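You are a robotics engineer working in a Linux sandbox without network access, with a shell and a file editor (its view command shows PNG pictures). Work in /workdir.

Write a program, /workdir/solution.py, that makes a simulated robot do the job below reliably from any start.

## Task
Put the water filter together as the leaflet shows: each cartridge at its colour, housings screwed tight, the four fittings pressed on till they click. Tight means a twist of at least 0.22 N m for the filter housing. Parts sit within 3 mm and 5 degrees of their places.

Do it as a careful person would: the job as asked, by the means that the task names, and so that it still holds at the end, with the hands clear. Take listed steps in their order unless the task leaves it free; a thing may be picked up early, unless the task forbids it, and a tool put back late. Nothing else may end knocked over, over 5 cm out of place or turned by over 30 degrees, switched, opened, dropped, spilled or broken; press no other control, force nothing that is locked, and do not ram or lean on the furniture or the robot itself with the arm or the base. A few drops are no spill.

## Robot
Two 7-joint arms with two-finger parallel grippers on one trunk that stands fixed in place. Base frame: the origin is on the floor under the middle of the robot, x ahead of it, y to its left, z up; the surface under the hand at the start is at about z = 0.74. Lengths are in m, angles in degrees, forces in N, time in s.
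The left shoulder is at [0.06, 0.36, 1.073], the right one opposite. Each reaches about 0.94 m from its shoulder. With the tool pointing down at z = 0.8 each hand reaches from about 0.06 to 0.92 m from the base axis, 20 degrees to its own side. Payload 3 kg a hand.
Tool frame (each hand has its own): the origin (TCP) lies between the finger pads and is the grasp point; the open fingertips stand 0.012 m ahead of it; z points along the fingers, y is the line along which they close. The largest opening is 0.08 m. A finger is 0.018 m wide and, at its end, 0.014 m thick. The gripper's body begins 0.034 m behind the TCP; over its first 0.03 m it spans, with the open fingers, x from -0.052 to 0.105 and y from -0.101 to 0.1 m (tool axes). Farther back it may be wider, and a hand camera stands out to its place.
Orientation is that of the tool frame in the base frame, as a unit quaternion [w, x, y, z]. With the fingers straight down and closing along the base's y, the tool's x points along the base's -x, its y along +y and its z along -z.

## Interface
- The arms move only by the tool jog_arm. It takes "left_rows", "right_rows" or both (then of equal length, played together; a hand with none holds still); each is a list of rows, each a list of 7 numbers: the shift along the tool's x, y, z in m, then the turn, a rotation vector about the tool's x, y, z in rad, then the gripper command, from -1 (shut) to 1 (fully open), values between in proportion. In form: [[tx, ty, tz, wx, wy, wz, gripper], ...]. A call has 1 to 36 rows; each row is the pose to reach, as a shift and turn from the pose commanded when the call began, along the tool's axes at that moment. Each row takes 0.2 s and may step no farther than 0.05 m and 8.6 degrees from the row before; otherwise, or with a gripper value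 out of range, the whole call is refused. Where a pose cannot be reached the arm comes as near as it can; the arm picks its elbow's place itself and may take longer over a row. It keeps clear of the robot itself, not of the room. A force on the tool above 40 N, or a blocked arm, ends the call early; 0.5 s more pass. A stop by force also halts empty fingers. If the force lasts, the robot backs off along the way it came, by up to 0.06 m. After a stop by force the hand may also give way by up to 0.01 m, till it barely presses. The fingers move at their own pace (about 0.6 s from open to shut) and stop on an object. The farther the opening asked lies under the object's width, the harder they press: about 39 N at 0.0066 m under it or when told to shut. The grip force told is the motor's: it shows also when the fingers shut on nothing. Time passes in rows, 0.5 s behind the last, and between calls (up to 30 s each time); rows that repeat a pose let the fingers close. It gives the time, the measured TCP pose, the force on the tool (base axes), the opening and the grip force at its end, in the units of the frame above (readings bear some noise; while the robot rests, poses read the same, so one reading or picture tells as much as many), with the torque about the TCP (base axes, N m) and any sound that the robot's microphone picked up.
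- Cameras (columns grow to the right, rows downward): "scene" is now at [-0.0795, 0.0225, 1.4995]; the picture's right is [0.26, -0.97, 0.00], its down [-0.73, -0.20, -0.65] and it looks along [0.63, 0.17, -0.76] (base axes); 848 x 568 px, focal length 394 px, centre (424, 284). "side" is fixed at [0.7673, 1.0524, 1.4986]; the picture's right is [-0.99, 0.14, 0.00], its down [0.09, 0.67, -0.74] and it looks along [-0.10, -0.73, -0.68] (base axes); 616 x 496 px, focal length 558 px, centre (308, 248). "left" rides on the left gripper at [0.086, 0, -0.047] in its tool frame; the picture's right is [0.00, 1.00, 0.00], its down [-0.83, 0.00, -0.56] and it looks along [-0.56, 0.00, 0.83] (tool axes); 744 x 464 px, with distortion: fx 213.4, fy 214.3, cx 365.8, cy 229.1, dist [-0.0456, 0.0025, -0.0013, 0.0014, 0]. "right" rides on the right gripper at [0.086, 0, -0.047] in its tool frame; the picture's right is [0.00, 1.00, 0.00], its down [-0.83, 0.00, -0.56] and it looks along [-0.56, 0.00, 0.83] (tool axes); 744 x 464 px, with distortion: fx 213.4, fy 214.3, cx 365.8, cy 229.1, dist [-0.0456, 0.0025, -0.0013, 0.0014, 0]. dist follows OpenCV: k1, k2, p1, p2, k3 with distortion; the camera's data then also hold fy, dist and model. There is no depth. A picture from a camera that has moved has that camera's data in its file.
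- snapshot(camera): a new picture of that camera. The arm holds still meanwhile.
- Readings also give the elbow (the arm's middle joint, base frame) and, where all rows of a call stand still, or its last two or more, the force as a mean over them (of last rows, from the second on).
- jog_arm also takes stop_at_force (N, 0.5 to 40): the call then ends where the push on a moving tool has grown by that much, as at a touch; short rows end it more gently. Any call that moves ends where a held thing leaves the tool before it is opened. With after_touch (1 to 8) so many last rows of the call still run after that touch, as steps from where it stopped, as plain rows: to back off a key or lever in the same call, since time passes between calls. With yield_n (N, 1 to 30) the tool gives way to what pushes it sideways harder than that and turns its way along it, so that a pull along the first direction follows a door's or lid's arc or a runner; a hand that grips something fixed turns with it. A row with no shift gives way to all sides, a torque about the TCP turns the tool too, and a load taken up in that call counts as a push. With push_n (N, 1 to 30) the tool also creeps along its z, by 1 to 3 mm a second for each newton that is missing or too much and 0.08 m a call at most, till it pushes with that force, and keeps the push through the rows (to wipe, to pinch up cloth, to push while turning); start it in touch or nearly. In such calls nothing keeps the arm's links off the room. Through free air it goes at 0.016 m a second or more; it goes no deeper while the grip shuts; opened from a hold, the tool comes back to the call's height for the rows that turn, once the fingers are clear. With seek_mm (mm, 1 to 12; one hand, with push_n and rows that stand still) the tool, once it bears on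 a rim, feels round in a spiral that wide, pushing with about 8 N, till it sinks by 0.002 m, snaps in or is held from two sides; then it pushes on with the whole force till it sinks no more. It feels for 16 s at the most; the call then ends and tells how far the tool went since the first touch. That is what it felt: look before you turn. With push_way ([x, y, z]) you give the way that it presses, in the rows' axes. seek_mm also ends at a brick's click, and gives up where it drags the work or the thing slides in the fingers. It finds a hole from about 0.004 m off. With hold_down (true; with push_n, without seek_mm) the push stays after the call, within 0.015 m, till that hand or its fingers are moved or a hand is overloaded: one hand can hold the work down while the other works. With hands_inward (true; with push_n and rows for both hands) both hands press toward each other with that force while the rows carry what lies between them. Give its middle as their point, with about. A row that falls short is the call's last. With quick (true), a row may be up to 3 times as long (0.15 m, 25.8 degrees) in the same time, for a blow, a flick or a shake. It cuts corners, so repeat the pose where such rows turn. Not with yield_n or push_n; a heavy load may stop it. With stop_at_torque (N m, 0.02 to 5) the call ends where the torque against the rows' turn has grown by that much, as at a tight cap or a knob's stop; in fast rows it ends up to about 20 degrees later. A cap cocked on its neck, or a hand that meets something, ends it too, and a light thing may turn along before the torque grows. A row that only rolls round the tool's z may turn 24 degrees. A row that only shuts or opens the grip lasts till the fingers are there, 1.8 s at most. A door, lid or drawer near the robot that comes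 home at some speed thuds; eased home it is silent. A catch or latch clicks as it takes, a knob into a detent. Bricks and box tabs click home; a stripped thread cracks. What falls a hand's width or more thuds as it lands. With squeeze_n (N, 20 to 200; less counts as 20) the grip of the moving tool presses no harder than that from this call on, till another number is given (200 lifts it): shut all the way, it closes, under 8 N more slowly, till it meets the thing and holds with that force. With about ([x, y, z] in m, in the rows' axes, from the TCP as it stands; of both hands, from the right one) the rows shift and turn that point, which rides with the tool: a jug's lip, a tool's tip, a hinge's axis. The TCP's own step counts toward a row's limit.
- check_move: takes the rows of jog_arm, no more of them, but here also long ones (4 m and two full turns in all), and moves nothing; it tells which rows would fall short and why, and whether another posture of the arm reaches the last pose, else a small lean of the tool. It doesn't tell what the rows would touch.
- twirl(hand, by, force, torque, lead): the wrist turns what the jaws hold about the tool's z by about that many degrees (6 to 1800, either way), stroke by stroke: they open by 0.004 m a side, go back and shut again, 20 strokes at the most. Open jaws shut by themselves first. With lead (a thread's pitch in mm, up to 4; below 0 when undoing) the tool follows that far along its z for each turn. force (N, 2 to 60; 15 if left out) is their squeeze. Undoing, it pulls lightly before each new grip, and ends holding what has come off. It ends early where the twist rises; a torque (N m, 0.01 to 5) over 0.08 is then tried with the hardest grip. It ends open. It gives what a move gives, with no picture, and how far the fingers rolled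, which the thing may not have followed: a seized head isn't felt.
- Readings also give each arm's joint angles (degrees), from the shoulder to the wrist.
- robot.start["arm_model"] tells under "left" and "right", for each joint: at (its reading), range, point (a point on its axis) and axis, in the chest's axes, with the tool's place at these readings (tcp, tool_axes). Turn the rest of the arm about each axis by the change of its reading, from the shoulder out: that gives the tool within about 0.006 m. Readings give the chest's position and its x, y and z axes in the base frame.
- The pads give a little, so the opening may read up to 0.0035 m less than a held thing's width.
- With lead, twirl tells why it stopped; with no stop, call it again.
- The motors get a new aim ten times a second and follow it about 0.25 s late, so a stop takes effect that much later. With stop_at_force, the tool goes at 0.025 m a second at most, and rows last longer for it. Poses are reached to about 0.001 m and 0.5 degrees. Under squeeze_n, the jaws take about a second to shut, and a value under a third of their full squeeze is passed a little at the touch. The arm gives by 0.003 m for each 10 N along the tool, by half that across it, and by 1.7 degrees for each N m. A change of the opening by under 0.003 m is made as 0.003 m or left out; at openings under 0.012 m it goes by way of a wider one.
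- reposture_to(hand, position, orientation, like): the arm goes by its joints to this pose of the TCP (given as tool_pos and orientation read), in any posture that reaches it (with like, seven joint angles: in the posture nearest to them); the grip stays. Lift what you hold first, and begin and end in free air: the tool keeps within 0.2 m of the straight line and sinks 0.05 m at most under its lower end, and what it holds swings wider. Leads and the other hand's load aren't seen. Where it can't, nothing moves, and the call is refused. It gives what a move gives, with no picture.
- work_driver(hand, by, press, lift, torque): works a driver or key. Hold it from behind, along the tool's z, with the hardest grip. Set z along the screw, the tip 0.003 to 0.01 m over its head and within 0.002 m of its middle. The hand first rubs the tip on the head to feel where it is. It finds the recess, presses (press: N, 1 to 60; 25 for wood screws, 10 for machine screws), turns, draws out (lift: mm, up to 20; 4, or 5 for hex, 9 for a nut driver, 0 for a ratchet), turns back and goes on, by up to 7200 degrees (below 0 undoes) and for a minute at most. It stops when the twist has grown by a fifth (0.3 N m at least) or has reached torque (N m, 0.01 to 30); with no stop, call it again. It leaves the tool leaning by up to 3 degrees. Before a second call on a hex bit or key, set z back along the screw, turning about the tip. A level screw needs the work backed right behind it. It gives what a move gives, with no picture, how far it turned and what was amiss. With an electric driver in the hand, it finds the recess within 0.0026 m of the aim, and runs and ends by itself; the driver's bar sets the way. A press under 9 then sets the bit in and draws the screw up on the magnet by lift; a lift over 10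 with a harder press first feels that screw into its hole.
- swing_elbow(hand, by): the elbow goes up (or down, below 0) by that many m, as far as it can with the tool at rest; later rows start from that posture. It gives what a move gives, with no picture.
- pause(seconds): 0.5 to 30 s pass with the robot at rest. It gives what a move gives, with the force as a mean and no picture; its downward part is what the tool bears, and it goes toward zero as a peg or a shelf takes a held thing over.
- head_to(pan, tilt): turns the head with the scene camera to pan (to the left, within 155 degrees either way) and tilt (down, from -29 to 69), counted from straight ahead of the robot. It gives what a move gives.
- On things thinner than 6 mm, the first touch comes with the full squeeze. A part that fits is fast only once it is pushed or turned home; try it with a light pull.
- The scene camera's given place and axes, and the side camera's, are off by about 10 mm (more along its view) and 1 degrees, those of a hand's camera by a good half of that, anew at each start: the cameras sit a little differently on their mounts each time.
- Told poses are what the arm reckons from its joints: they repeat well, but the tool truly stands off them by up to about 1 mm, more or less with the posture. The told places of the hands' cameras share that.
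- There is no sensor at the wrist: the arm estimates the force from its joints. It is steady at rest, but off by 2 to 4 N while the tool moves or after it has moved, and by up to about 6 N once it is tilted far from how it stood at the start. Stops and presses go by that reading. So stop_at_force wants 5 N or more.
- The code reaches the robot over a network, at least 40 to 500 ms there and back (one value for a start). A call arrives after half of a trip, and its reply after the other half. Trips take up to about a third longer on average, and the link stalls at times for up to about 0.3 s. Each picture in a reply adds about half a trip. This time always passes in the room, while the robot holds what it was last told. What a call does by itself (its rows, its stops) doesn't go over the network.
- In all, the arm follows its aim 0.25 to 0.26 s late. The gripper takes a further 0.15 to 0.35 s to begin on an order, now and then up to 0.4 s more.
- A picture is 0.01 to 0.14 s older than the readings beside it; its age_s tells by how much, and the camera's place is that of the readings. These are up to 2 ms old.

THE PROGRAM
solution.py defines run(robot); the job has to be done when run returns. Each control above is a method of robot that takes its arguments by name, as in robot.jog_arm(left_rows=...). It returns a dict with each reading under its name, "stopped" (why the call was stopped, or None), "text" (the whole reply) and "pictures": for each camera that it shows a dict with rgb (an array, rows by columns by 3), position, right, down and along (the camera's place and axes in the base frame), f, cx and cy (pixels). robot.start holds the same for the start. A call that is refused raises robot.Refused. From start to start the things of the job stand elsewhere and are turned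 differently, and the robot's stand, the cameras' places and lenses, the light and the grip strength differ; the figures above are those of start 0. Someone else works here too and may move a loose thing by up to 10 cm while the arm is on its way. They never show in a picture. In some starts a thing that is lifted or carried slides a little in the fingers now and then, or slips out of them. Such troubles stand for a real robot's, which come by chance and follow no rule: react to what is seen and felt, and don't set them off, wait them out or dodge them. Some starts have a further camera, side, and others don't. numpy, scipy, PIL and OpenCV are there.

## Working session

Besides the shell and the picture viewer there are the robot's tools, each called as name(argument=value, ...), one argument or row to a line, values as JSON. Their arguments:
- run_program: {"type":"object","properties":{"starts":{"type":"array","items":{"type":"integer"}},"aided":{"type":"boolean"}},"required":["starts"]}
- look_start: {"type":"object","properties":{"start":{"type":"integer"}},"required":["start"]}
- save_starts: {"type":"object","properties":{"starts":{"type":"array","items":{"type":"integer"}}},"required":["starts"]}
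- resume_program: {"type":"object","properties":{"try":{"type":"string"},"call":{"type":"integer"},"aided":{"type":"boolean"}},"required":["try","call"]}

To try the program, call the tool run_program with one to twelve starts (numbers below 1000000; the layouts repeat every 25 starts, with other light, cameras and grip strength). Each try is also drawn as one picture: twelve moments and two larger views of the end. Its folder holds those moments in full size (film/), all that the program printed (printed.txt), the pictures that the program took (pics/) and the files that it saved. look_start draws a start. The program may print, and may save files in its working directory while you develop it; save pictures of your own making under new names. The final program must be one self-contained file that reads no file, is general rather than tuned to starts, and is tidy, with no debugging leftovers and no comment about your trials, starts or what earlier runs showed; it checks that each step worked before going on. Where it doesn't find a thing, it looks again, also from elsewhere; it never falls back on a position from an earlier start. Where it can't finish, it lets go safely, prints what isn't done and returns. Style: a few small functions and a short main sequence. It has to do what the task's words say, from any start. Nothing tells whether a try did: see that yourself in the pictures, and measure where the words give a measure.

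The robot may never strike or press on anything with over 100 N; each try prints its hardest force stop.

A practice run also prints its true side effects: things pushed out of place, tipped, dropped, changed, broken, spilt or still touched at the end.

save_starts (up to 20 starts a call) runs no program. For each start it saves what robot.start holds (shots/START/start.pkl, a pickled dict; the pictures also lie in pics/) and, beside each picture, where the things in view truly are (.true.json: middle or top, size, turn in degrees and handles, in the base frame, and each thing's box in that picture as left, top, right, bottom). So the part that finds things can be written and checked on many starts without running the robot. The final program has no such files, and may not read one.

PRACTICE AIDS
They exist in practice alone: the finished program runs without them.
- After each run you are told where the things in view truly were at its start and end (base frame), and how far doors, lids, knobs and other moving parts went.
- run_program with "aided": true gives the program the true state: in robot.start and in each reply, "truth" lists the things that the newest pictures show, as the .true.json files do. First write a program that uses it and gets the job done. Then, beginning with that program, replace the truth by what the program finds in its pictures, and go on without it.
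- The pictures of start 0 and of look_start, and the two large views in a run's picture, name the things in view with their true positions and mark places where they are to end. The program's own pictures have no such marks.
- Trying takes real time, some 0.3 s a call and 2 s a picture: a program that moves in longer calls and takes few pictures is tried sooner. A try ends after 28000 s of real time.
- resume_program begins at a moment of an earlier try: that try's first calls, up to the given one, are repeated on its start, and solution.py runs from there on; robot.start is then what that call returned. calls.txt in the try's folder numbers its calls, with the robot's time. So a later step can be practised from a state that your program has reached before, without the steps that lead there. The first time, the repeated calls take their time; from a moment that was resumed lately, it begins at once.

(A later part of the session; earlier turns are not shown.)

View /workdir/tmp/m0.png

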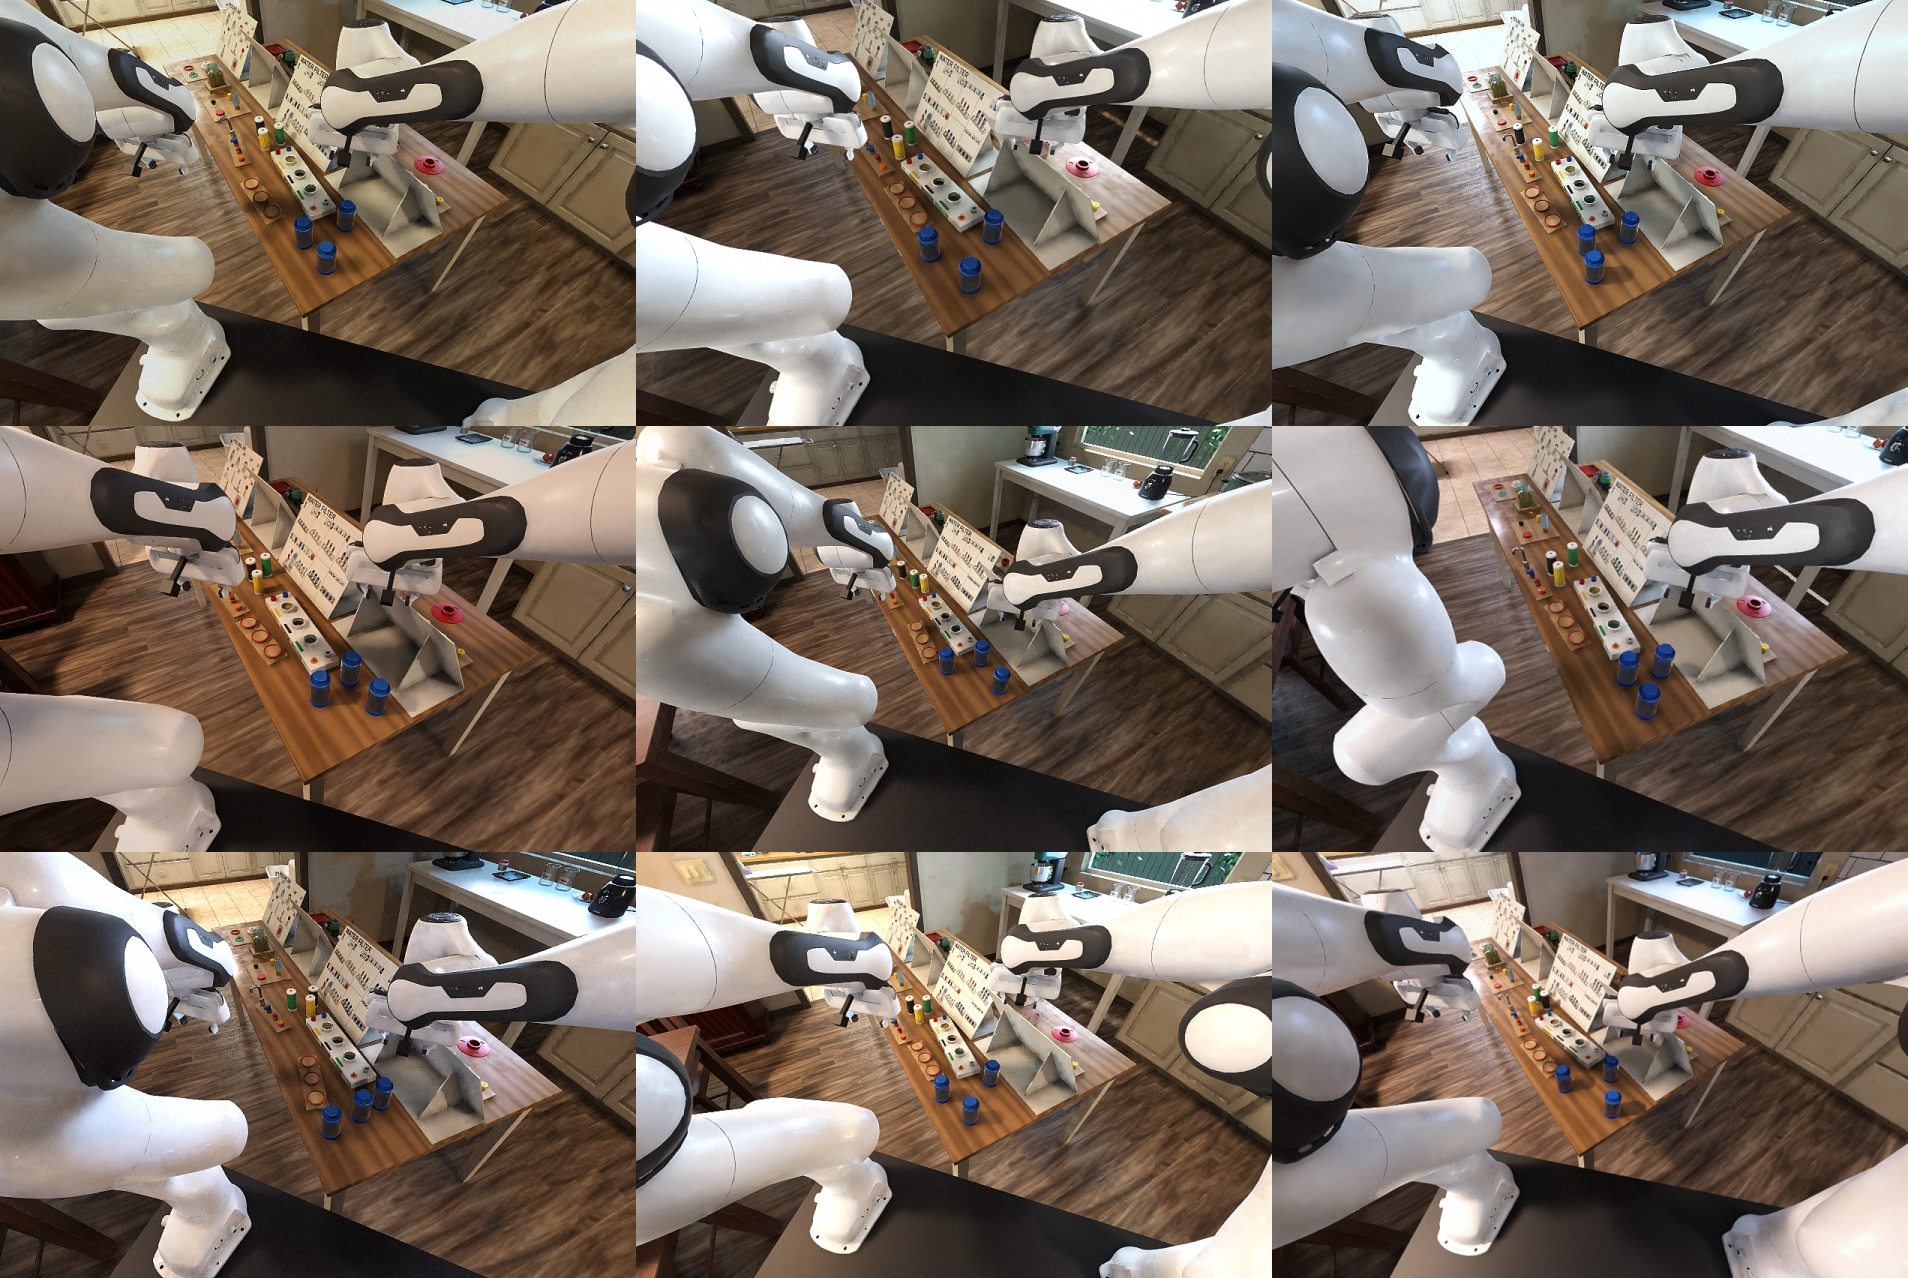

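```bash
cd /workdir; python3 -c "
import cv2,numpy as np
ims=[cv2.imread(f'shots/{s}/pics/000_side.png') for s in range(25)]
print([i.shape for i in ims])
for k in range(3):
    ims=[cv2.imread(f'shots/{s}/pics/000_side.png') for s in range(k*9,min(25,k*9+9))]
    ims=[cv2.resize(i,(616,496),interpolation=cv2.INTER_AREA) for i in ims]
    while len(ims)<9: ims.append(ims[0]*0)
    cv2.imwrite(f'tmp/m{k}.png',np.vstack([np.hstack(ims[i*3:i*3+3]) for i in range(3)]))
"; for s in 0 1 2 3 4 5; do cat shots/$s/pics/000_left.json; echo; cat shots/$s/pics/000_scene.json; echo;  cat shots/$s/pics/000_side.json; echo; done
```

```text
[(496, 616, 3), (496, 616, 3), (496, 616, 3), (496, 616, 3), (496, 616, 3), (496, 616, 3), (496, 616, 3), (496, 616, 3), (496, 616, 3), (496, 616, 3), (496, 616, 3), (496, 616, 3), (496, 616, 3), (496, 616, 3), (496, 616, 3), (496, 616, 3), (496, 616, 3), (496, 616, 3), (496, 616, 3), (496, 616, 3), (496, 616, 3), (496, 616, 3), (496, 616, 3), (496, 616, 3), (496, 616, 3)]
{"position": [0.3071, 0.545, 1.0418], "right": [0.0, 1.0, -0.0003], "down": [0.8265, 0.0001, 0.563], "along": [0.563, -0.0002, -0.8265], "f": 213.4, "cx": 365.8, "cy": 229.1, "fy": 214.3, "dist": [-0.0456, 0.0025, -0.0013, 0.0014, 0], "model": "radial", "age_s": 0.055}
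{"position": [-0.0795, 0.0225, 1.4995], "right": [0.2571, -0.9664, 0.0], "down": [-0.7335, -0.1952, -0.6511], "along": [0.6292, 0.1674, -0.759], "f": 393.7, "cx": 424.0, "cy": 284.0, "age_s": 0.046}
{"position": [0.7673, 1.0524, 1.4986], "right": [-0.9904, 0.1382, 0.0], "down": [0.0933, 0.6689, -0.7374], "along": [-0.1019, -0.7304, -0.6754], "f": 557.8, "cx": 308.0, "cy": 248.0, "age_s": 0.049}
{"position": [0.3617, 0.4772, 1.0814], "right": [-0.0008, 1.0, 0.002], "down": [0.8264, -0.0005, 0.5631], "along": [0.5631, 0.0021, -0.8264], "f": 213.4, "cx": 365.8, "cy": 229.1, "fy": 214.3, "dist": [-0.0456, 0.0025, -0.0013, 0.0014, 0], "model": "radial", "age_s": 0.034}
{"position": [-0.0788, 0.0239, 1.501], "right": [0.2695, -0.963, 0.0], "down": [-0.7202, -0.2016, -0.6639], "along": [0.6393, 0.1789, -0.7478], "f": 421.3, "cx": 424.0, "cy": 284.0, "age_s": 0.055}
{"position": [1.0104, 1.2108, 1.7338], "right": [-0.909, 0.4169, 0.0], "down": [0.2816, 0.6139, -0.7375], "along": [-0.3075, -0.6703, -0.6754], "f": 681.4, "cx": 308.0, "cy": 248.0, "age_s": 0.049}
{"position": [0.3019, 0.5483, 1.1175], "right": [0.0013, 1.0, 0.0005], "down": [0.8273, -0.0012, 0.5618], "along": [0.5618, -0.0004, -0.8273], "f": 213.4, "cx": 365.8, "cy": 229.1, "fy": 214.3, "dist": [-0.0456, 0.0025, -0.0013, 0.0014, 0], "model": "radial", "age_s": 0.143}
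{"position": [-0.0782, 0.024, 1.5019], "right": [0.269, -0.9631, 0.0], "down": [-0.7143, -0.1995, -0.6708], "along": [0.646, 0.1804, -0.7417], "f": 389.2, "cx": 424.0, "cy": 284.0, "age_s": 0.121}
{"position": [0.9688, 1.2248, 1.7655], "right": [-0.9339, 0.3574, 0.0], "down": [0.2496, 0.6521, -0.7158], "along": [-0.2558, -0.6686, -0.6983], "f": 681.4, "cx": 308.0, "cy": 248.0, "age_s": 0.108}
{"position": [0.3354, 0.4245, 1.1089], "right": [0.0009, 1.0, 0.0013], "down": [0.8277, -0.0015, 0.5611], "along": [0.5611, 0.0006, -0.8277], "f": 213.4, "cx": 365.8, "cy": 229.1, "fy": 214.3, "dist": [-0.0456, 0.0025, -0.0013, 0.0014, 0], "model": "radial", "age_s": 0.027}
{"position": [-0.0755, 0.0239, 1.5058], "right": [0.2603, -0.9655, 0.0], "down": [-0.6869, -0.1852, -0.7028], "along": [0.6786, 0.1829, -0.7114], "f": 430.3, "cx": 424.0, "cy": 284.0, "age_s": 0.022}
{"position": [0.6824, 1.0113, 1.5692], "right": [-0.9999, -0.0104, 0.0], "down": [-0.008, 0.7677, -0.6408], "along": [0.0066, -0.6408, -0.7677], "f": 638.8, "cx": 308.0, "cy": 248.0, "age_s": 0.096}
{"position": [0.384, 0.4808, 1.0504], "right": [-0.0015, 1.0, -0.0008], "down": [0.8265, 0.0017, 0.563], "along": [0.563, 0.0002, -0.8265], "f": 213.4, "cx": 365.8, "cy": 229.1, "fy": 214.3, "dist": [-0.0456, 0.0025, -0.0013, 0.0014, 0], "model": "radial", "age_s": 0.036}
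{"position": [-0.0782, 0.0253, 1.5024], "right": [0.2829, -0.9591, 0.0], "down": [-0.7072, -0.2086, -0.6755], "along": [0.6479, 0.1911, -0.7373], "f": 329.9, "cx": 424.0, "cy": 284.0, "age_s": 0.021}
{"position": [0.8704, 1.1743, 1.8524], "right": [-0.9632, 0.2686, 0.0], "down": [0.2017, 0.7231, -0.6606], "along": [-0.1775, -0.6364, -0.7507], "f": 653.0, "cx": 308.0, "cy": 248.0, "age_s": 0.034}
{"position": [0.1079, 0.7582, 1.0758], "right": [-0.0, 1.0, 0.0004], "down": [0.8278, -0.0003, 0.561], "along": [0.561, 0.0003, -0.8278], "f": 213.4, "cx": 365.8, "cy": 229.1, "fy": 214.3, "dist": [-0.0456, 0.0025, -0.0013, 0.0014, 0], "model": "radial", "age_s": 0.049}
{"position": [-0.0809, 0.0321, 1.5019], "right": [0.3607, -0.9327, 0.0], "down": [-0.6915, -0.2675, -0.671], "along": [0.6258, 0.242, -0.7414], "f": 432.2, "cx": 424.0, "cy": 284.0, "age_s": 0.051}
{"position": [0.754, 1.3142, 1.9404], "right": [-0.9681, 0.2505, 0.0], "down": [0.1858, 0.7178, -0.671], "along": [-0.1681, -0.6496, -0.7415], "f": 681.4, "cx": 308.0, "cy": 248.0, "age_s": 0.036}
```

View /workdir/tmp/m0.png

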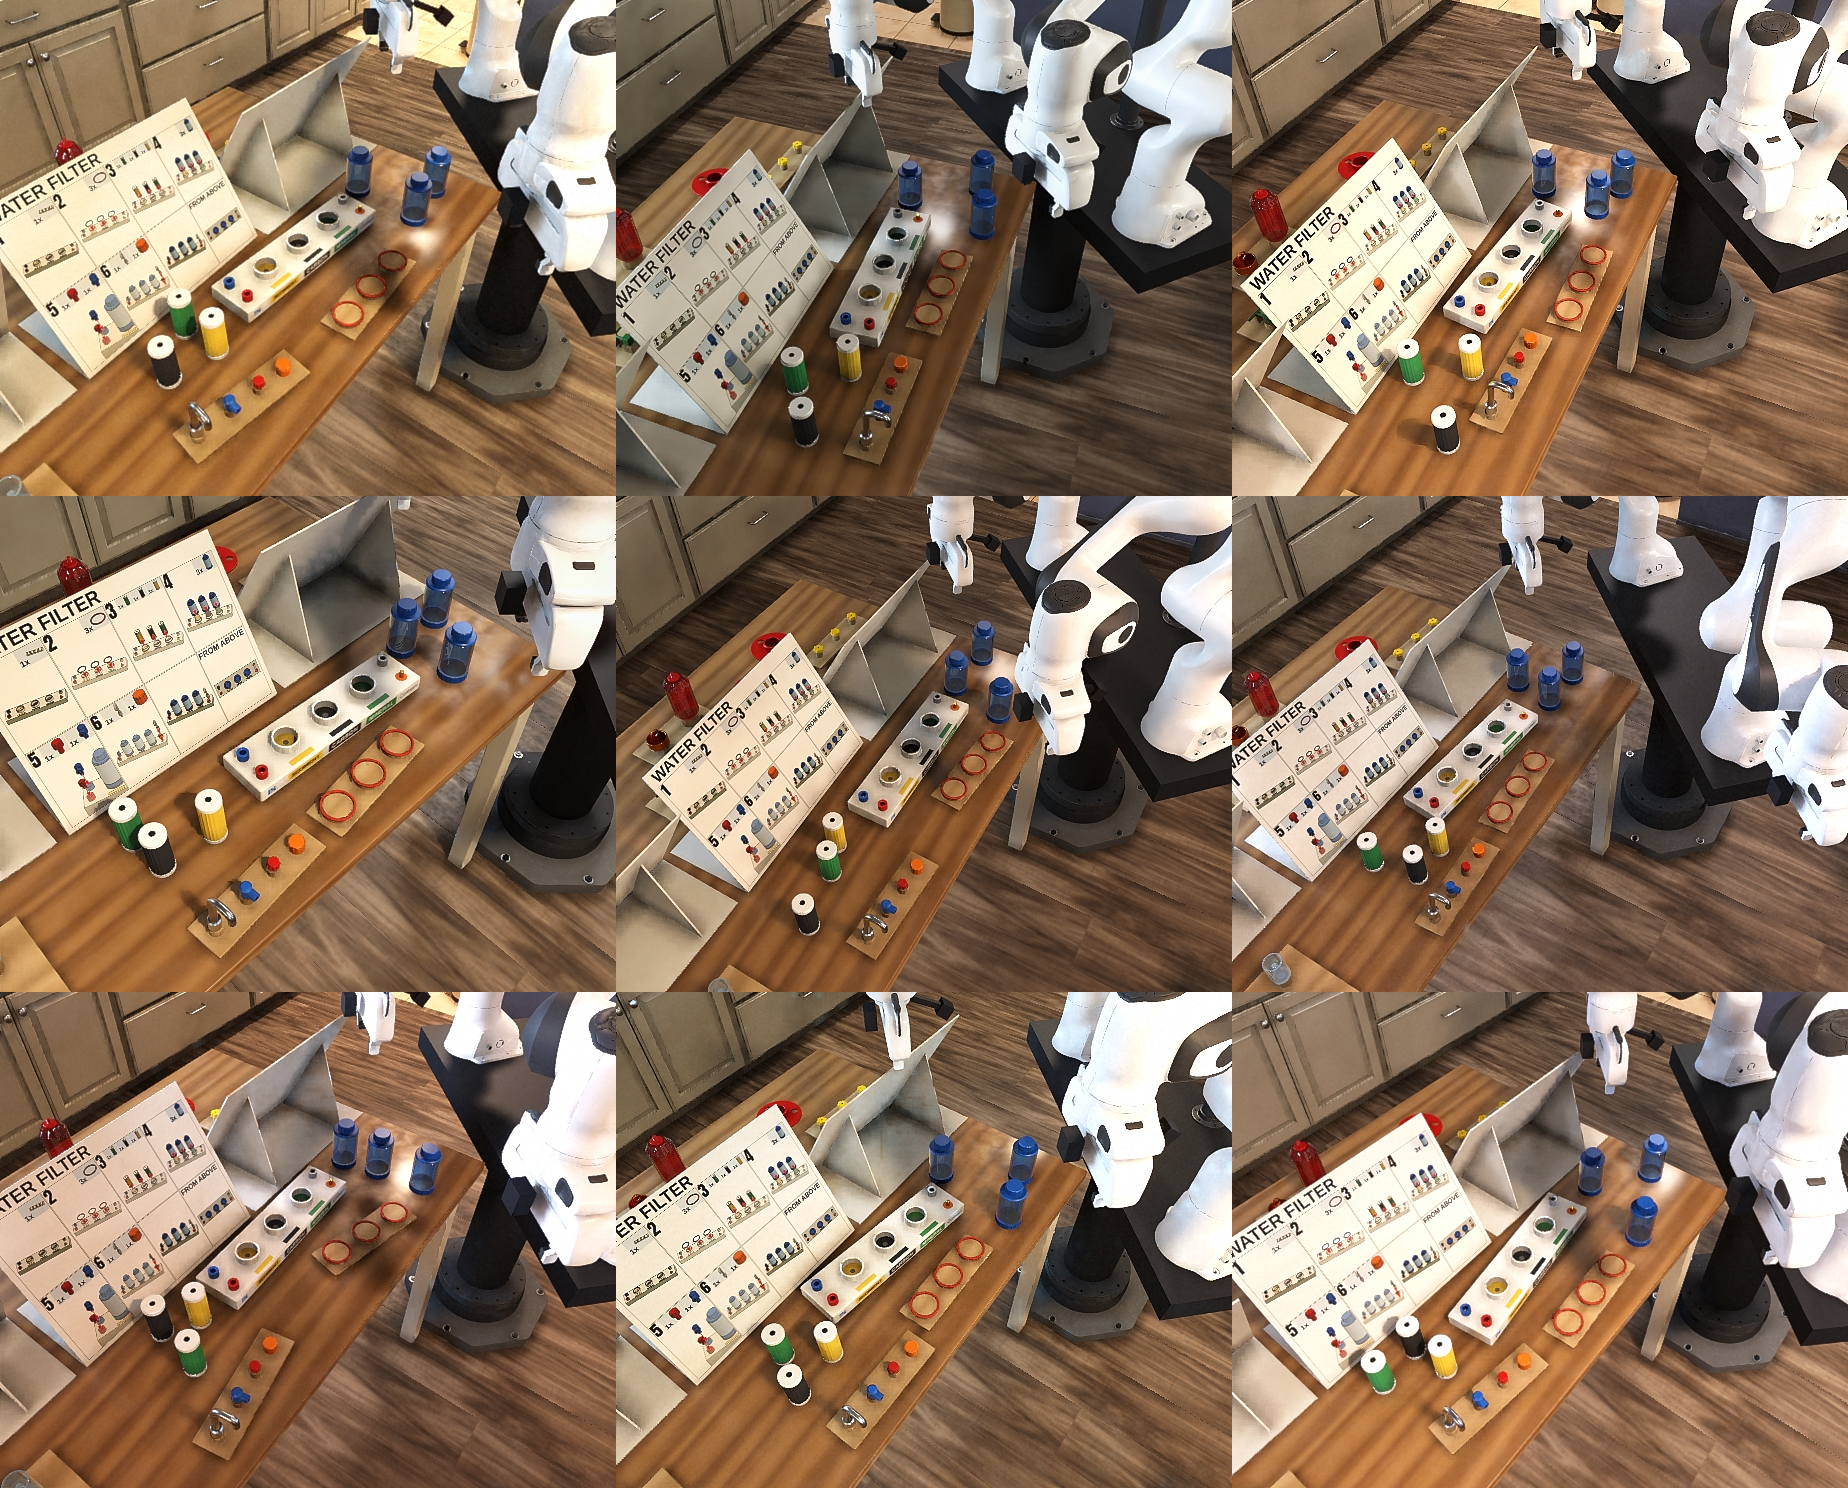

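```bash
cd /workdir; cat > tmp/tr.py <<'E'
import json,glob,pickle,numpy as np
def truth(s):
    T={}
    for f in glob.glob(f'/workdir/shots/{s}/pics/*.true.json'):
        for t in json.load(open(f))['things']:
            T[(t['name'],tuple(t['centre']))]=t
    return [T[k] for k in sorted(T)]
E
python3 -c "
import sys; sys.path.insert(0,'tmp')
from tr import *
S=np.array([.06,.36,1.073])
for s in range(25):
    o=[]
    for t in truth(s):
        if 'cartridge' in t['name'] or t['name'] in('spout','inlet elbow','drain stopper','tap knob'):
            c=np.array(t['centre']); top=c.copy(); top[2]=t['foot_top_z'][1]
            o.append('%s %.3f/%.3f'%(t['name'][:4],np.linalg.norm((c-S)[:2]),np.linalg.norm(top-S)))
    print(s,*o)
names=set()
for s in range(25):
    for t in truth(s): names.add((t['name'],tuple(t['size'])))
print(sorted(names))
"
python3 -c "
import cv2,numpy as np
i=cv2.imread('shots/3/pics/000_side.png')
cv2.imwrite('tmp/a.png',cv2.resize(i[20:480,0:600],None,fx=3,fy=3,interpolation=cv2.INTER_CUBIC))"
```

```text
0 carb 0.871/0.904 drai 0.745/0.802 inle 0.795/0.846 mine 0.833/0.868 sedi 0.788/0.825 spou 0.848/0.875 tap  0.697/0.761
1 carb 0.884/0.917 drai 0.722/0.781 inle 0.766/0.819 mine 0.849/0.883 sedi 0.757/0.795 spou 0.813/0.842 tap  0.680/0.746
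2 carb 0.888/0.921 drai 0.702/0.763 inle 0.747/0.801 mine 0.877/0.910 sedi 0.781/0.818 spou 0.793/0.822 tap  0.661/0.728
3 carb 0.858/0.892 drai 0.706/0.767 inle 0.749/0.803 mine 0.897/0.929 sedi 0.779/0.816 spou 0.796/0.825 tap  0.665/0.732
4 carb 0.910/0.942 drai 0.731/0.789 inle 0.779/0.830 mine 0.832/0.867 sedi 0.801/0.837 spou 0.830/0.858 tap  0.686/0.752
5 carb 0.792/0.828 drai 0.705/0.765 inle 0.750/0.804 mine 0.863/0.897 sedi 0.730/0.769 spou 0.797/0.826 tap  0.663/0.730
6 carb 0.866/0.899 drai 0.738/0.796 inle 0.779/0.831 mine 0.826/0.861 sedi 0.799/0.835 spou 0.821/0.850 tap  0.701/0.765
7 carb 0.830/0.865 drai 0.667/0.731 inle 0.714/0.771 mine 0.842/0.876 sedi 0.757/0.795 spou 0.764/0.794 tap  0.624/0.695
8 carb 0.839/0.874 drai 0.703/0.763 inle 0.752/0.805 mine 0.898/0.931 sedi 0.791/0.827 spou 0.803/0.832 tap  0.658/0.726
9 carb 0.892/0.925 drai 0.741/0.798 inle 0.788/0.840 mine 0.846/0.880 sedi 0.807/0.843 spou 0.839/0.866 tap  0.696/0.760
10 carb 0.864/0.898 drai 0.725/0.784 inle 0.770/0.822 mine 0.801/0.837 sedi 0.749/0.788 spou 0.816/0.844 tap  0.684/0.750
11 carb 0.875/0.908 drai 0.686/0.748 inle 0.736/0.791 mine 0.838/0.873 sedi 0.782/0.819 spou 0.789/0.819 tap  0.640/0.709
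12 carb 0.843/0.877 drai 0.695/0.756 inle 0.738/0.793 mine 0.809/0.845 sedi 0.753/0.791 spou 0.784/0.814 tap  0.654/0.722
13 carb 0.909/0.941 drai 0.670/0.733 inle 0.717/0.773 mine 0.808/0.844 sedi 0.835/0.870 spou 0.766/0.797 tap  0.627/0.697
14 carb 0.905/0.937 drai 0.728/0.787 inle 0.776/0.828 mine 0.901/0.933 sedi 0.770/0.807 spou 0.826/0.854 tap  0.684/0.750
15 carb 0.872/0.905 drai 0.679/0.741 inle 0.728/0.783 mine 0.810/0.845 sedi 0.741/0.779 spou 0.779/0.809 tap  0.634/0.704
16 carb 0.909/0.941 drai 0.743/0.801 inle 0.781/0.833 mine 0.834/0.869 sedi 0.795/0.831 spou 0.821/0.850 tap  0.707/0.770
17 carb 0.871/0.905 drai 0.669/0.733 inle 0.712/0.769 mine 0.901/0.933 sedi 0.849/0.883 spou 0.758/0.789 tap  0.628/0.699
18 carb 0.860/0.893 drai 0.730/0.789 inle 0.770/0.823 mine 0.883/0.916 sedi 0.751/0.790 spou 0.812/0.840 tap  0.692/0.757
19 carb 0.832/0.867 drai 0.727/0.786 inle 0.770/0.823 mine 0.880/0.913 sedi 0.798/0.834 spou 0.817/0.845 tap  0.685/0.750
20 carb 0.828/0.863 drai 0.717/0.777 inle 0.761/0.814 mine 0.819/0.855 sedi 0.764/0.802 spou 0.807/0.836 tap  0.676/0.742
21 carb 0.856/0.890 drai 0.697/0.758 inle 0.747/0.801 mine 0.900/0.932 sedi 0.789/0.825 spou 0.799/0.828 tap  0.651/0.719
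22 carb 0.873/0.906 drai 0.731/0.789 inle 0.773/0.825 mine 0.840/0.874 sedi 0.758/0.796 spou 0.817/0.845 tap  0.692/0.756
23 carb 0.862/0.895 drai 0.667/0.731 inle 0.714/0.770 mine 0.834/0.869 sedi 0.766/0.804 spou 0.764/0.794 tap  0.623/0.694
24 carb 0.813/0.848 drai 0.692/0.753 inle 0.733/0.788 mine 0.895/0.927 sedi 0.779/0.816 spou 0.777/0.807 tap  0.653/0.721
[('carbon cartridge', (0.038, 0.038, 0.09)), ('drain stopper', (0.018, 0.018, 0.026)), ('feeder flower', (0.025, 0.025, 0.024)), ('feeder leaflet', (0.42, 0.193, 0.265)), ('filter base', (0.37, 0.096, 0.05)), ('filter housing', (0.057, 0.057, 0.108)), ('housing seal', (0.057, 0.057, 0.004)), ('inlet elbow', (0.018, 0.029, 0.036)), ('mineral cartridge', (0.038, 0.038, 0.09)), ('seal board', (0.23, 0.07, 0.018)), ('sediment cartridge', (0.038, 0.038, 0.09)), ('spout', (0.019, 0.053, 0.106)), ('tap knob', (0.025, 0.025, 0.019))]
```

View /workdir/tmp/a.png

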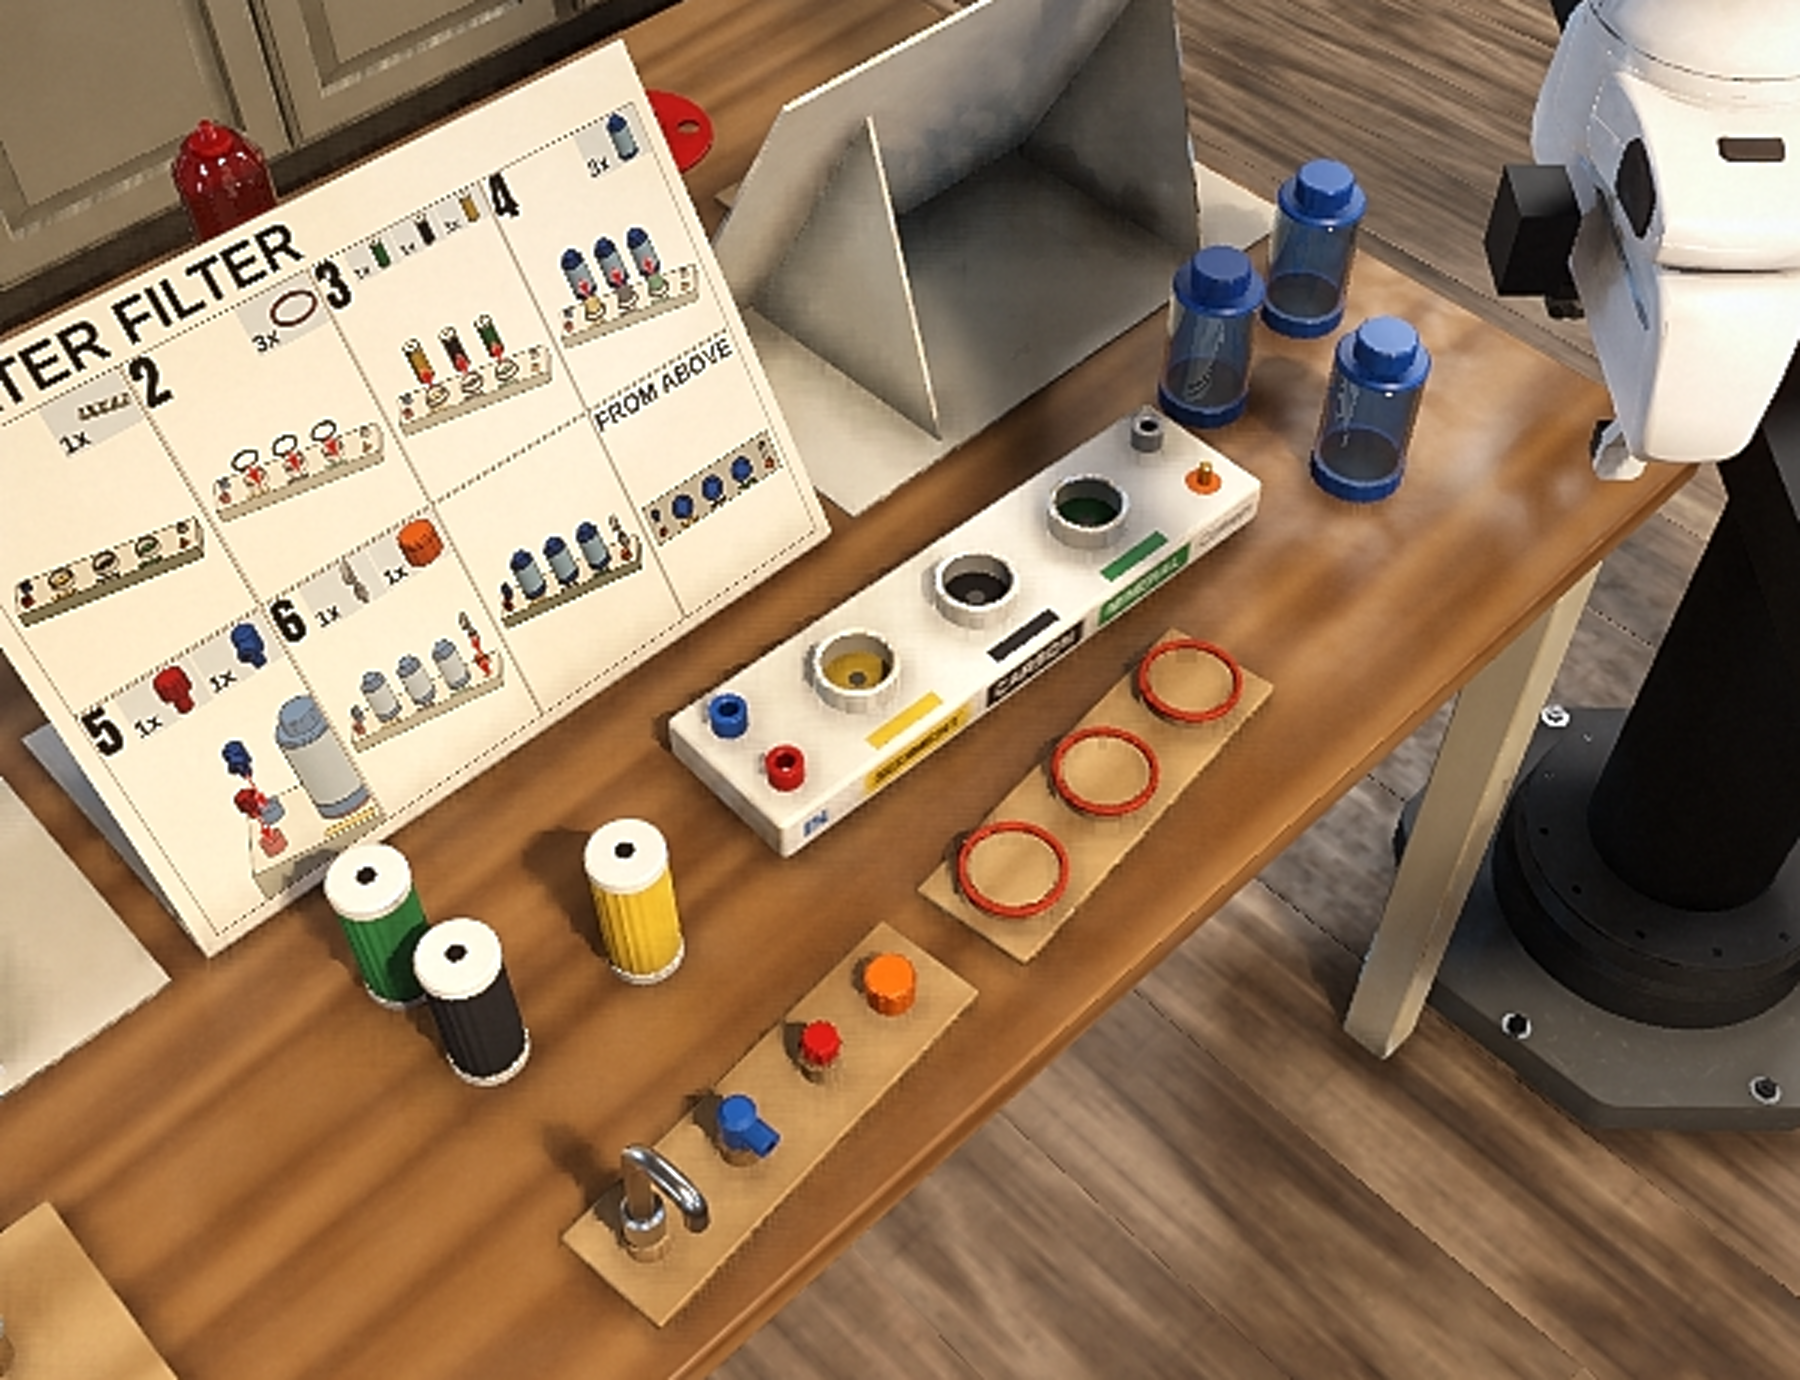

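```bash
cd /workdir; mkdir -p dev; cat > dev/kin.py <<'E'
import numpy as np, pickle
from scipy.spatial.transform import Rotation as Rot
from scipy.optimize import least_squares
class Kin:
    def __init__(s,start,hand):
        m=start['arm_model'][hand]
        s.at=np.radians(m['at']); s.rng=np.radians(m['range'])
        c=np.array(start['chest position'])
        s.pt=np.array(m['point'])+c; s.ax=np.array(m['axis']); s.ax/=np.linalg.norm(s.ax,axis=1)[:,None]
        s.tcp=np.array(m['tcp'])+c; s.R0=Rot.from_matrix(np.array(m['tool_axes']).T).as_matrix()
    def fk(s,q,full=False):
        R=np.eye(3); t=np.zeros(3); P=[];A=[]
        for i in range(7):
            P.append(R@s.pt[i]+t); A.append(R@s.ax[i])
            Ri=Rot.from_rotvec(s.ax[i]*(q[i]-s.at[i])).as_matrix()
            t=t+R@(s.pt[i]-Ri@s.pt[i]); R=R@Ri
        if full: return R@s.tcp+t,R@s.R0,np.array(P),np.array(A)
        return R@s.tcp+t,R@s.R0
    def ik(s,p,R,q0,w=1e-3):
        def f(q):
            a,b=s.fk(q)
            return np.r_[a-p,0.2*Rot.from_matrix(b@R.T).as_rotvec(),w*(q-q0)]
        r=least_squares(f,np.clip(q0,s.rng[:,0]+.01,s.rng[:,1]-.01),bounds=(s.rng[:,0],s.rng[:,1]))
        return r.x,np.linalg.norm(r.fun[:6])
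E
python3 -c "
import sys; sys.path.insert(0,'dev')
from kin import *
np.set_printoptions(precision=4,suppress=True)
d=pickle.load(open('shots/0/start.pkl','rb'))
for h in('left','right'):
    k=Kin(d,h)
    p,R,P,A=k.fk(np.zeros(7),True); print(p,R,P,A,sep='\n')
    S=P[0];W=P[4];E=P[3]
    print(np.linalg.norm(E-S),np.linalg.norm(W-E),np.linalg.norm(p-W))
"

```

```text
[-0.0278  0.3601  1.9801]
[[ 1.     -0.0001  0.0001]
 [ 0.0001  1.      0.0001]
 [-0.0001 -0.0001  1.    ]]
[[ 0.0601  0.3601  1.0731]
 [ 0.0601  0.3601  1.0731]
 [ 0.0601  0.3601  1.389 ]
 [ 0.1426  0.3601  1.3891]
 [ 0.0601  0.3602  1.7731]
 [ 0.0601  0.3602  1.7731]
 [-0.0278  0.3602  1.8801]]
[[ 0.      0.     -1.    ]
 [-0.0001  1.      0.    ]
 [-0.0001  0.     -1.    ]
 [-0.0001  1.     -0.0001]
 [-0.     -0.0001 -1.    ]
 [-0.0001  1.     -0.0001]
 [-0.0001 -0.0001 -1.    ]]
0.3265876296902206 0.392786774217259 0.22491797316121098
[-0.0279 -0.3599  1.9801]
[[ 1.      0.0001  0.0001]
 [-0.0001  1.     -0.    ]
 [-0.0001  0.      1.    ]]
[[ 0.0601 -0.3599  1.0731]
 [ 0.0601 -0.3599  1.0731]
 [ 0.0601 -0.3599  1.3891]
 [ 0.1426 -0.3599  1.3891]
 [ 0.0601 -0.3599  1.7731]
 [ 0.0601 -0.3599  1.7731]
 [-0.0279 -0.3599  1.8801]]
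[[ 0.      0.      1.    ]
 [ 0.      1.      0.    ]
 [-0.     -0.      1.    ]
 [ 0.      1.      0.    ]
 [ 0.0001 -0.0001  1.    ]
 [-0.      1.      0.    ]
 [ 0.0001 -0.      1.    ]]
0.3265763118938925 0.3927506333540404 0.22499401554939905
```

```bash
cd /workdir; python3 -c "
import pickle,numpy as np
np.set_printoptions(precision=3,suppress=True)
d=pickle.load(open('shots/3/start.pkl','rb'))
c=d['pictures']['side']
def bp(u,v,z):
    u=u/3;v=v/3+20
    r=c['along']+c['right']*(u-c['cx'])/c['f']+c['down']*(v-c['cy'])/c['f']
    return c['position']+r*(z-c['position'][2])/r[2]
U=np.array([1,1,0])/2**.5;V=np.array([-1,1,0])/2**.5
for n,a in dict(bl=(210,955,.74),br=(828,533,.74),tr=(622,40,1.005),feed=(855,515,.74),feed2=(1275,215,.74),blue=(728,708,.785),red=(785,760,.785),yel=(857,662,.785),blk=(977,582,.785),grn=(1089,505,.785),grey=(1148,425,.785),stem=(1203,468,.785),c1=(668,720,.77),c2=(780,828,.77),c3=(1262,485,.77),cart=(625,850,.83),knob=(890,972,.767),edge=(1000,1170,.74),edge2=(1680,480,.74)).items():
    p=bp(*a); print(n,p,round(p@U,3),round(p@V,3))
print(np.array([.651,-.015,0])@U,np.array([.651,-.015,0])@V)
"; sed -n '/== 3/,/== 4/p' tmp/truths.txt | head -20
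```

```text
bl [1.048 0.501 0.74 ] 1.095 -0.387
br [0.749 0.201 0.74 ] 0.672 -0.387
tr [0.853 0.095 1.005] 0.67 -0.536
feed [0.733 0.186 0.74 ] 0.65 -0.387
feed2 [ 0.445 -0.116  0.74 ] 0.233 -0.397
blue [0.792 0.374 0.785] 0.825 -0.296
red [0.76  0.409 0.785] 0.827 -0.249
yel [0.725 0.342 0.785] 0.755 -0.271
blk [0.66  0.282 0.785] 0.667 -0.267
grn [0.595 0.221 0.785] 0.577 -0.265
grey [0.557 0.153 0.785] 0.502 -0.286
stem [0.527 0.189 0.785] 0.506 -0.238
c1 [0.826 0.371 0.77 ] 0.846 -0.322
c2 [0.762 0.441 0.77 ] 0.85 -0.227
c3 [0.49  0.188 0.77 ] 0.479 -0.213
cart [0.828 0.497 0.83 ] 0.937 -0.234
knob [0.704 0.524 0.767] 0.868 -0.127
edge [0.651 0.613 0.74 ] 0.894 -0.027
edge2 [0.224 0.15  0.74 ] 0.264 -0.052
0.4497199128346442 -0.4709331162702406
== 3 ['scene', 'right', 'left', 'side'] [0.4209, 0.4243, 1.0611] [0.5415, 0.0298, 1.0379] [-0.001, 0.0, 1.0, 0.0] [15.1, 45.3] [-0.0, -0.0, 1.0731]
    carbon cartridge [0.894, 0.563, 0.785] [0.038, 0.038, 0.09] -148.0 0 [0.74, 0.83] 
    drain stopper [0.734, 0.571, 0.762] [0.018, 0.018, 0.026] -130.0 0 [0.748, 0.775] 
    feeder leaflet [0.651, -0.015, 0.873] [0.42, 0.193, 0.265] 45.0 0 [0.74, 1.005] 
    filter base [0.657, 0.292, 0.765] [0.37, 0.096, 0.05] -137.0 0 [0.74, 0.79] 
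    filter housing [0.424, 0.155, 0.794] [0.057, 0.057, 0.108] -162.0 0 [0.74, 0.848] 
    filter housing [0.441, 0.004, 0.794] [0.057, 0.057, 0.108] -133.0 0 [0.74, 0.848] 
    filter housing [0.513, 0.091, 0.794] [0.057, 0.057, 0.108] -153.0 0 [0.74, 0.848] 
    housing seal [0.542, 0.34, 0.758] [0.057, 0.057, 0.004] -129.0 0 [0.756, 0.761] 
    housing seal [0.591, 0.402, 0.758] [0.057, 0.057, 0.004] -129.0 0 [0.756, 0.761] 
    housing seal [0.641, 0.465, 0.758] [0.057, 0.057, 0.004] -129.0 0 [0.756, 0.761] 
    inlet elbow [0.764, 0.617, 0.766] [0.018, 0.029, 0.036] -130.0 0 [0.749, 0.784] 
    mineral cartridge [0.942, 0.522, 0.785] [0.038, 0.038, 0.09] -149.0 0 [0.74, 0.83] 
    seal board [0.592, 0.402, 0.749] [0.23, 0.07, 0.018] -128.0 0 [0.74, 0.758] 
    sediment cartridge [0.825, 0.506, 0.785] [0.038, 0.038, 0.09] -142.0 0 [0.74, 0.83] 
    spout [0.792, 0.672, 0.801] [0.019, 0.053, 0.106] -130.0 3 [0.747, 0.855] 
    tap knob [0.702, 0.533, 0.758] [0.025, 0.025, 0.019] -130.0 0 [0.748, 0.767] 
== 4 ['scene', 'right', 'left', 'side'] [0.4695, 0.4806, 1.0026] [0.485, -0.0079, 0.9977] [0.0, 0.0, 1.0, 0.0] [16.4, 47.5] [0.0001, 0.0001, 1.073]
```

```bash
cd /workdir; cat > dev/lib0.py <<'E'
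import numpy as np, cv2, pickle, time
from scipy.spatial.transform import Rotation as Rot
np.set_printoptions(precision=4,suppress=True,linewidth=160)
U=np.array([1,1,0])/2**.5; V=np.array([-1,1,0])/2**.5; Z=np.array([0,0,1.])
def uvz(u,v,z): return u*U+v*V+z*Z
def rot(v): return Rot.from_rotvec(v).as_matrix()
def down(az,tilt=0,taz=None):
    """tool pointing down; camera looks toward azimuth az; tilt leans the fingers toward taz"""
    R=rot(Z*np.radians(az))@np.diag([-1.,1,-1])
    a=np.radians(az if taz is None else taz)
    return rot(np.array([np.sin(a),-np.cos(a),0])*np.radians(tilt))@R
CAM=np.array([.086,0,-.047])
class Arm:
    def __init__(s,robot,hand):
        s.r=robot; s.h=hand; s.last=robot.start; s.g=s.last[hand+'_gripper_width']/.04-1; s.g=min(1,s.g); s.n=0
        if s.last[hand+'_finger_force']>3: s.g=-1
    @property
    def p(s): return np.array(s.last[s.h+'_tool_pos'])
    @property
    def R(s):
        w,x,y,z=s.last[s.h+'_orientation']; return Rot.from_quat([x,y,z,w]).as_matrix()
    def rep(s,tag=''):
        l=s.last;h=s.h
        print(tag,'t',l['clock'],s.p,'F',l[h+'_ft_force'],'T',l[h+'_ft_torque'],'w',l[h+'_gripper_width'],l[h+'_finger_force'],'q',l[h+'_joint angles'],l['stopped'])
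    def jog(s,rows,**k):
        s.last=s.r.jog_arm(**{s.h+'_rows':[list(map(float,r)) for r in rows]},**k); return s.last
    def go(s,p,R=None,g=None,step=.04,ang=8,hold=0,**k):
        if g is not None: s.g=g
        R=s.R if R is None else R
        while True:
            d=s.R.T@(p-s.p); w=Rot.from_matrix(s.R.T@R).as_rotvec()
            n=max(1,int(np.ceil(max(np.linalg.norm(d)/step,np.degrees(np.linalg.norm(w))/ang))))
            m=min(n,36-hold)
            rows=[[*(d*i/n),*(w*i/n),s.g] for i in range(1,m+1)]
            s.jog(rows+[rows[-1]]*hold,**k)
            if m==n or s.last['stopped']: break
        e=np.linalg.norm(s.p-p)
        s.rep('go err %.4f %.2f'%(e,np.degrees(Rot.from_matrix(s.R.T@R).magnitude())))
        return s.last
    def snap(s,name,cam=None):
        cam=cam or s.h
        r=s.r.snapshot(camera=cam); s.last=r
        d=dict(r['pictures'][cam]); d['tool']=(s.p,s.R); d['truth']=r.get('truth'); d['w']=r[s.h+'_gripper_width']
        pickle.dump(d,open(name+'.pkl','wb')); cv2.imwrite(name+'.png',d['rgb'][...,::-1]); return d
    def look(s,name,c,R,**k):
        s.go(c-R@CAM,R,**k); return s.snap(name)
E
cat > dev/e1.py <<'E'
def run(robot):
    L=Arm(robot,'left')
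    r=L.go(L.p+Z*0.0,down(-45)); print(r['text']); print(list(r), list(r['pictures']))
    for i,u in enumerate((.98,.88,.78)):
        L.look(f'leafU{i}',uvz(u,-.355,1.0),down(-45,20))
    for i,u in enumerate((.78,.86,.94)):
        L.look(f'leafL{i}',uvz(u,-.30,.95),down(-45,15))
    for i,u in enumerate((.80,.67,.53)):
        L.look(f'base{i}',uvz(u,-.19,.92),down(-45,0))
    L.look('seal',uvz(.70,-.06,.88),down(-45,0))
    L.look('fit',uvz(.93,-.06,.92),down(-45,0))
    L.go(L.p+Z*.1)
E
cat dev/lib0.py dev/e1.py > solution.py
```

```text
(no output)
```

run_program(
  starts=[3],
  aided=true,
)

```text
start 3: the program crashed; ended at 6 s after 3 calls; force stops 0; side effects: none; picture: runs/003_start3/film.png
truly, at the start (base frame, m): filter base middle [0.657, 0.292, 0.765], turned -137.0 degrees; housing seal middle [0.641, 0.465, 0.758], turned -129.0 degrees; sediment cartridge middle [0.825, 0.506, 0.785], turned -142.0 degrees; housing seal middle [0.591, 0.402, 0.758], turned -129.0 degrees; carbon cartridge middle [0.894, 0.563, 0.785], turned -148.0 degrees; housing seal middle [0.542, 0.34, 0.758], turned -129.0 degrees; mineral cartridge middle [0.942, 0.522, 0.785], turned -149.0 degrees; filter housing middle [0.513, 0.091, 0.794], turned -153.0 degrees; filter housing middle [0.424, 0.155, 0.794], turned -162.0 degrees; filter housing middle [0.441, 0.004, 0.794], turned -133.0 degrees; spout middle [0.792, 0.672, 0.801], turned -130.0 degrees; tap knob middle [0.702, 0.533, 0.758], turned -130.0 degrees; inlet elbow middle [0.764, 0.617, 0.766], turned -130.0 degrees; drain stopper middle [0.734, 0.571, 0.762], turned -130.0 degrees; feeder leaflet middle [0.651, -0.015, 0.873], turned 45.0 degrees; seal board middle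 [0.592, 0.402, 0.749], turned -128.0 degrees
truly, at the end (base frame, m): filter base middle [0.657, 0.292, 0.765], turned -137.0 degrees; housing seal middle [0.641, 0.465, 0.758], turned -129.0 degrees; sediment cartridge middle [0.825, 0.506, 0.785], turned -142.0 degrees; housing seal middle [0.591, 0.402, 0.758], turned -129.0 degrees; carbon cartridge middle [0.894, 0.563, 0.785], turned -148.0 degrees; housing seal middle [0.542, 0.34, 0.758], turned -129.0 degrees; mineral cartridge middle [0.942, 0.522, 0.785], turned -149.0 degrees; filter housing middle [0.513, 0.091, 0.794], turned -153.0 degrees; filter housing middle [0.424, 0.155, 0.794], turned -162.0 degrees; filter housing middle [0.441, 0.004, 0.794], turned -133.0 degrees; spout middle [0.792, 0.672, 0.801], turned -130.0 degrees; tap knob middle [0.702, 0.533, 0.758], turned -130.0 degrees; inlet elbow middle [0.764, 0.617, 0.766], turned -130.0 degrees; drain stopper middle [0.734, 0.571, 0.762], turned -130.0 degrees; water filter leaflet middle [0.961, 0.298, 0.873], turned -135.0 degrees; feeder leaflet middle [0.651, -0.015, 0.873], turned 45.0 degrees
go err 0.0005 0.24 t 1.8 [0.4209 0.4242 1.0606] F [0.6, 1.7, 2.3] T [-0.19, -0.09, -0.08] w 0.08 0.1 q [0.2, -32.1, -9.7, 151.1, -5.9, 60.9, -50.4] None
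clock: 1.8
left_tool_pos: [0.4209, 0.4242, 1.0606]
left_orientation: [-0.001, 0.384, 0.923, -0.001]
left_ft_force: [0.6, 1.7, 2.3]
left_ft_torque: [-0.19, -0.09, -0.08]
left_gripper_width: 0.08
left_finger_force: 0.1
left_joint angles: [0.2, -32.1, -9.7, 151.1, -5.9, 60.9, -50.4]
left_elbow: [-0.0392, 0.374, 1.384]
right_tool_pos: [0.5415, 0.0297, 1.0379]
right_orientation: [0.0, 0.0, 1.0, 0.0]
right_ft_force: [0.2, 0.0, 0.1]
right_ft_torque: [-0.02, 0.02, 0.01]
right_gripper_width: 0.08
right_finger_force: 0.1
right_joint angles: [34.6, 13.9, 4.7, 105.3, -1.3, 60.8, 39.8]
right_elbow: [0.1839, -0.2659, 1.3599]
left joints allow a turn about the tool's z of: [210.0, -230.0]
chest position: [-0.0, -0.0, 1.0731]
chest axes: [[1.0, 0.0, 0.0], [0.0, 1.0, 0.0], [0.0, 0.0, 1.0]]
head pan, tilt: [15.1, 45.3]
['stopped', 'text', 'clock', 'left_tool_pos', 'left_orientation', 'left_ft_force', 'left_ft_torque', 'left_gripper_width', 'left_finger_force', 'left_joint angles', 'left_elbow', 'right_tool_pos', 'right_orientation', 'right_ft_force', 'right_ft_torque', 'right_gripper_width', 'right_finger_force', 'right_joint angles', 'right_elbow', "left joints allow a turn about the tool's z of", 'chest position', 'chest axes', 'head pan, tilt', 'truth', 'pictures'] []
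go err 0.1187 3.91 t 5.4 [0.8955 0.3847 1.0019] F [1.3, 1.3, 0.9] T [-0.07, 0.05, -0.17] w 0.08 0.0 q [-3.0, 67.2, -5.0, 25.3, 17.1, 77.2, -51.8] None
Traceback (most recent call last):
  File "solution.py", line 51, in run
    L.look(f'leafU{i}',uvz(u,-.355,1.0),down(-45,20))
    ~~~~~~^^^^^^^^^^^^^^^^^^^^^^^^^^^^^^^^^^^^^^^^^^^
  File "solution.py", line 46, in look
    s.go(c-R@CAM,R,**k); return s.snap(name)
                                ~~~~~~^^^^^^
  File "solution.py", line 43, in snap
    d=dict(r['pictures'][cam]); d['tool']=(s.p,s.R); d['truth']=r.get('truth'); d['w']=r[s.h+'_gripper_width']
                                           ^^^
  File "solution.py", line 18, in p
    def p(s): return np.array(s.last[s.h+'_tool_pos'])
                              ~~~~~~^^^^^^^^^^^^^^^^^
KeyError: 'left_tool_pos'
```

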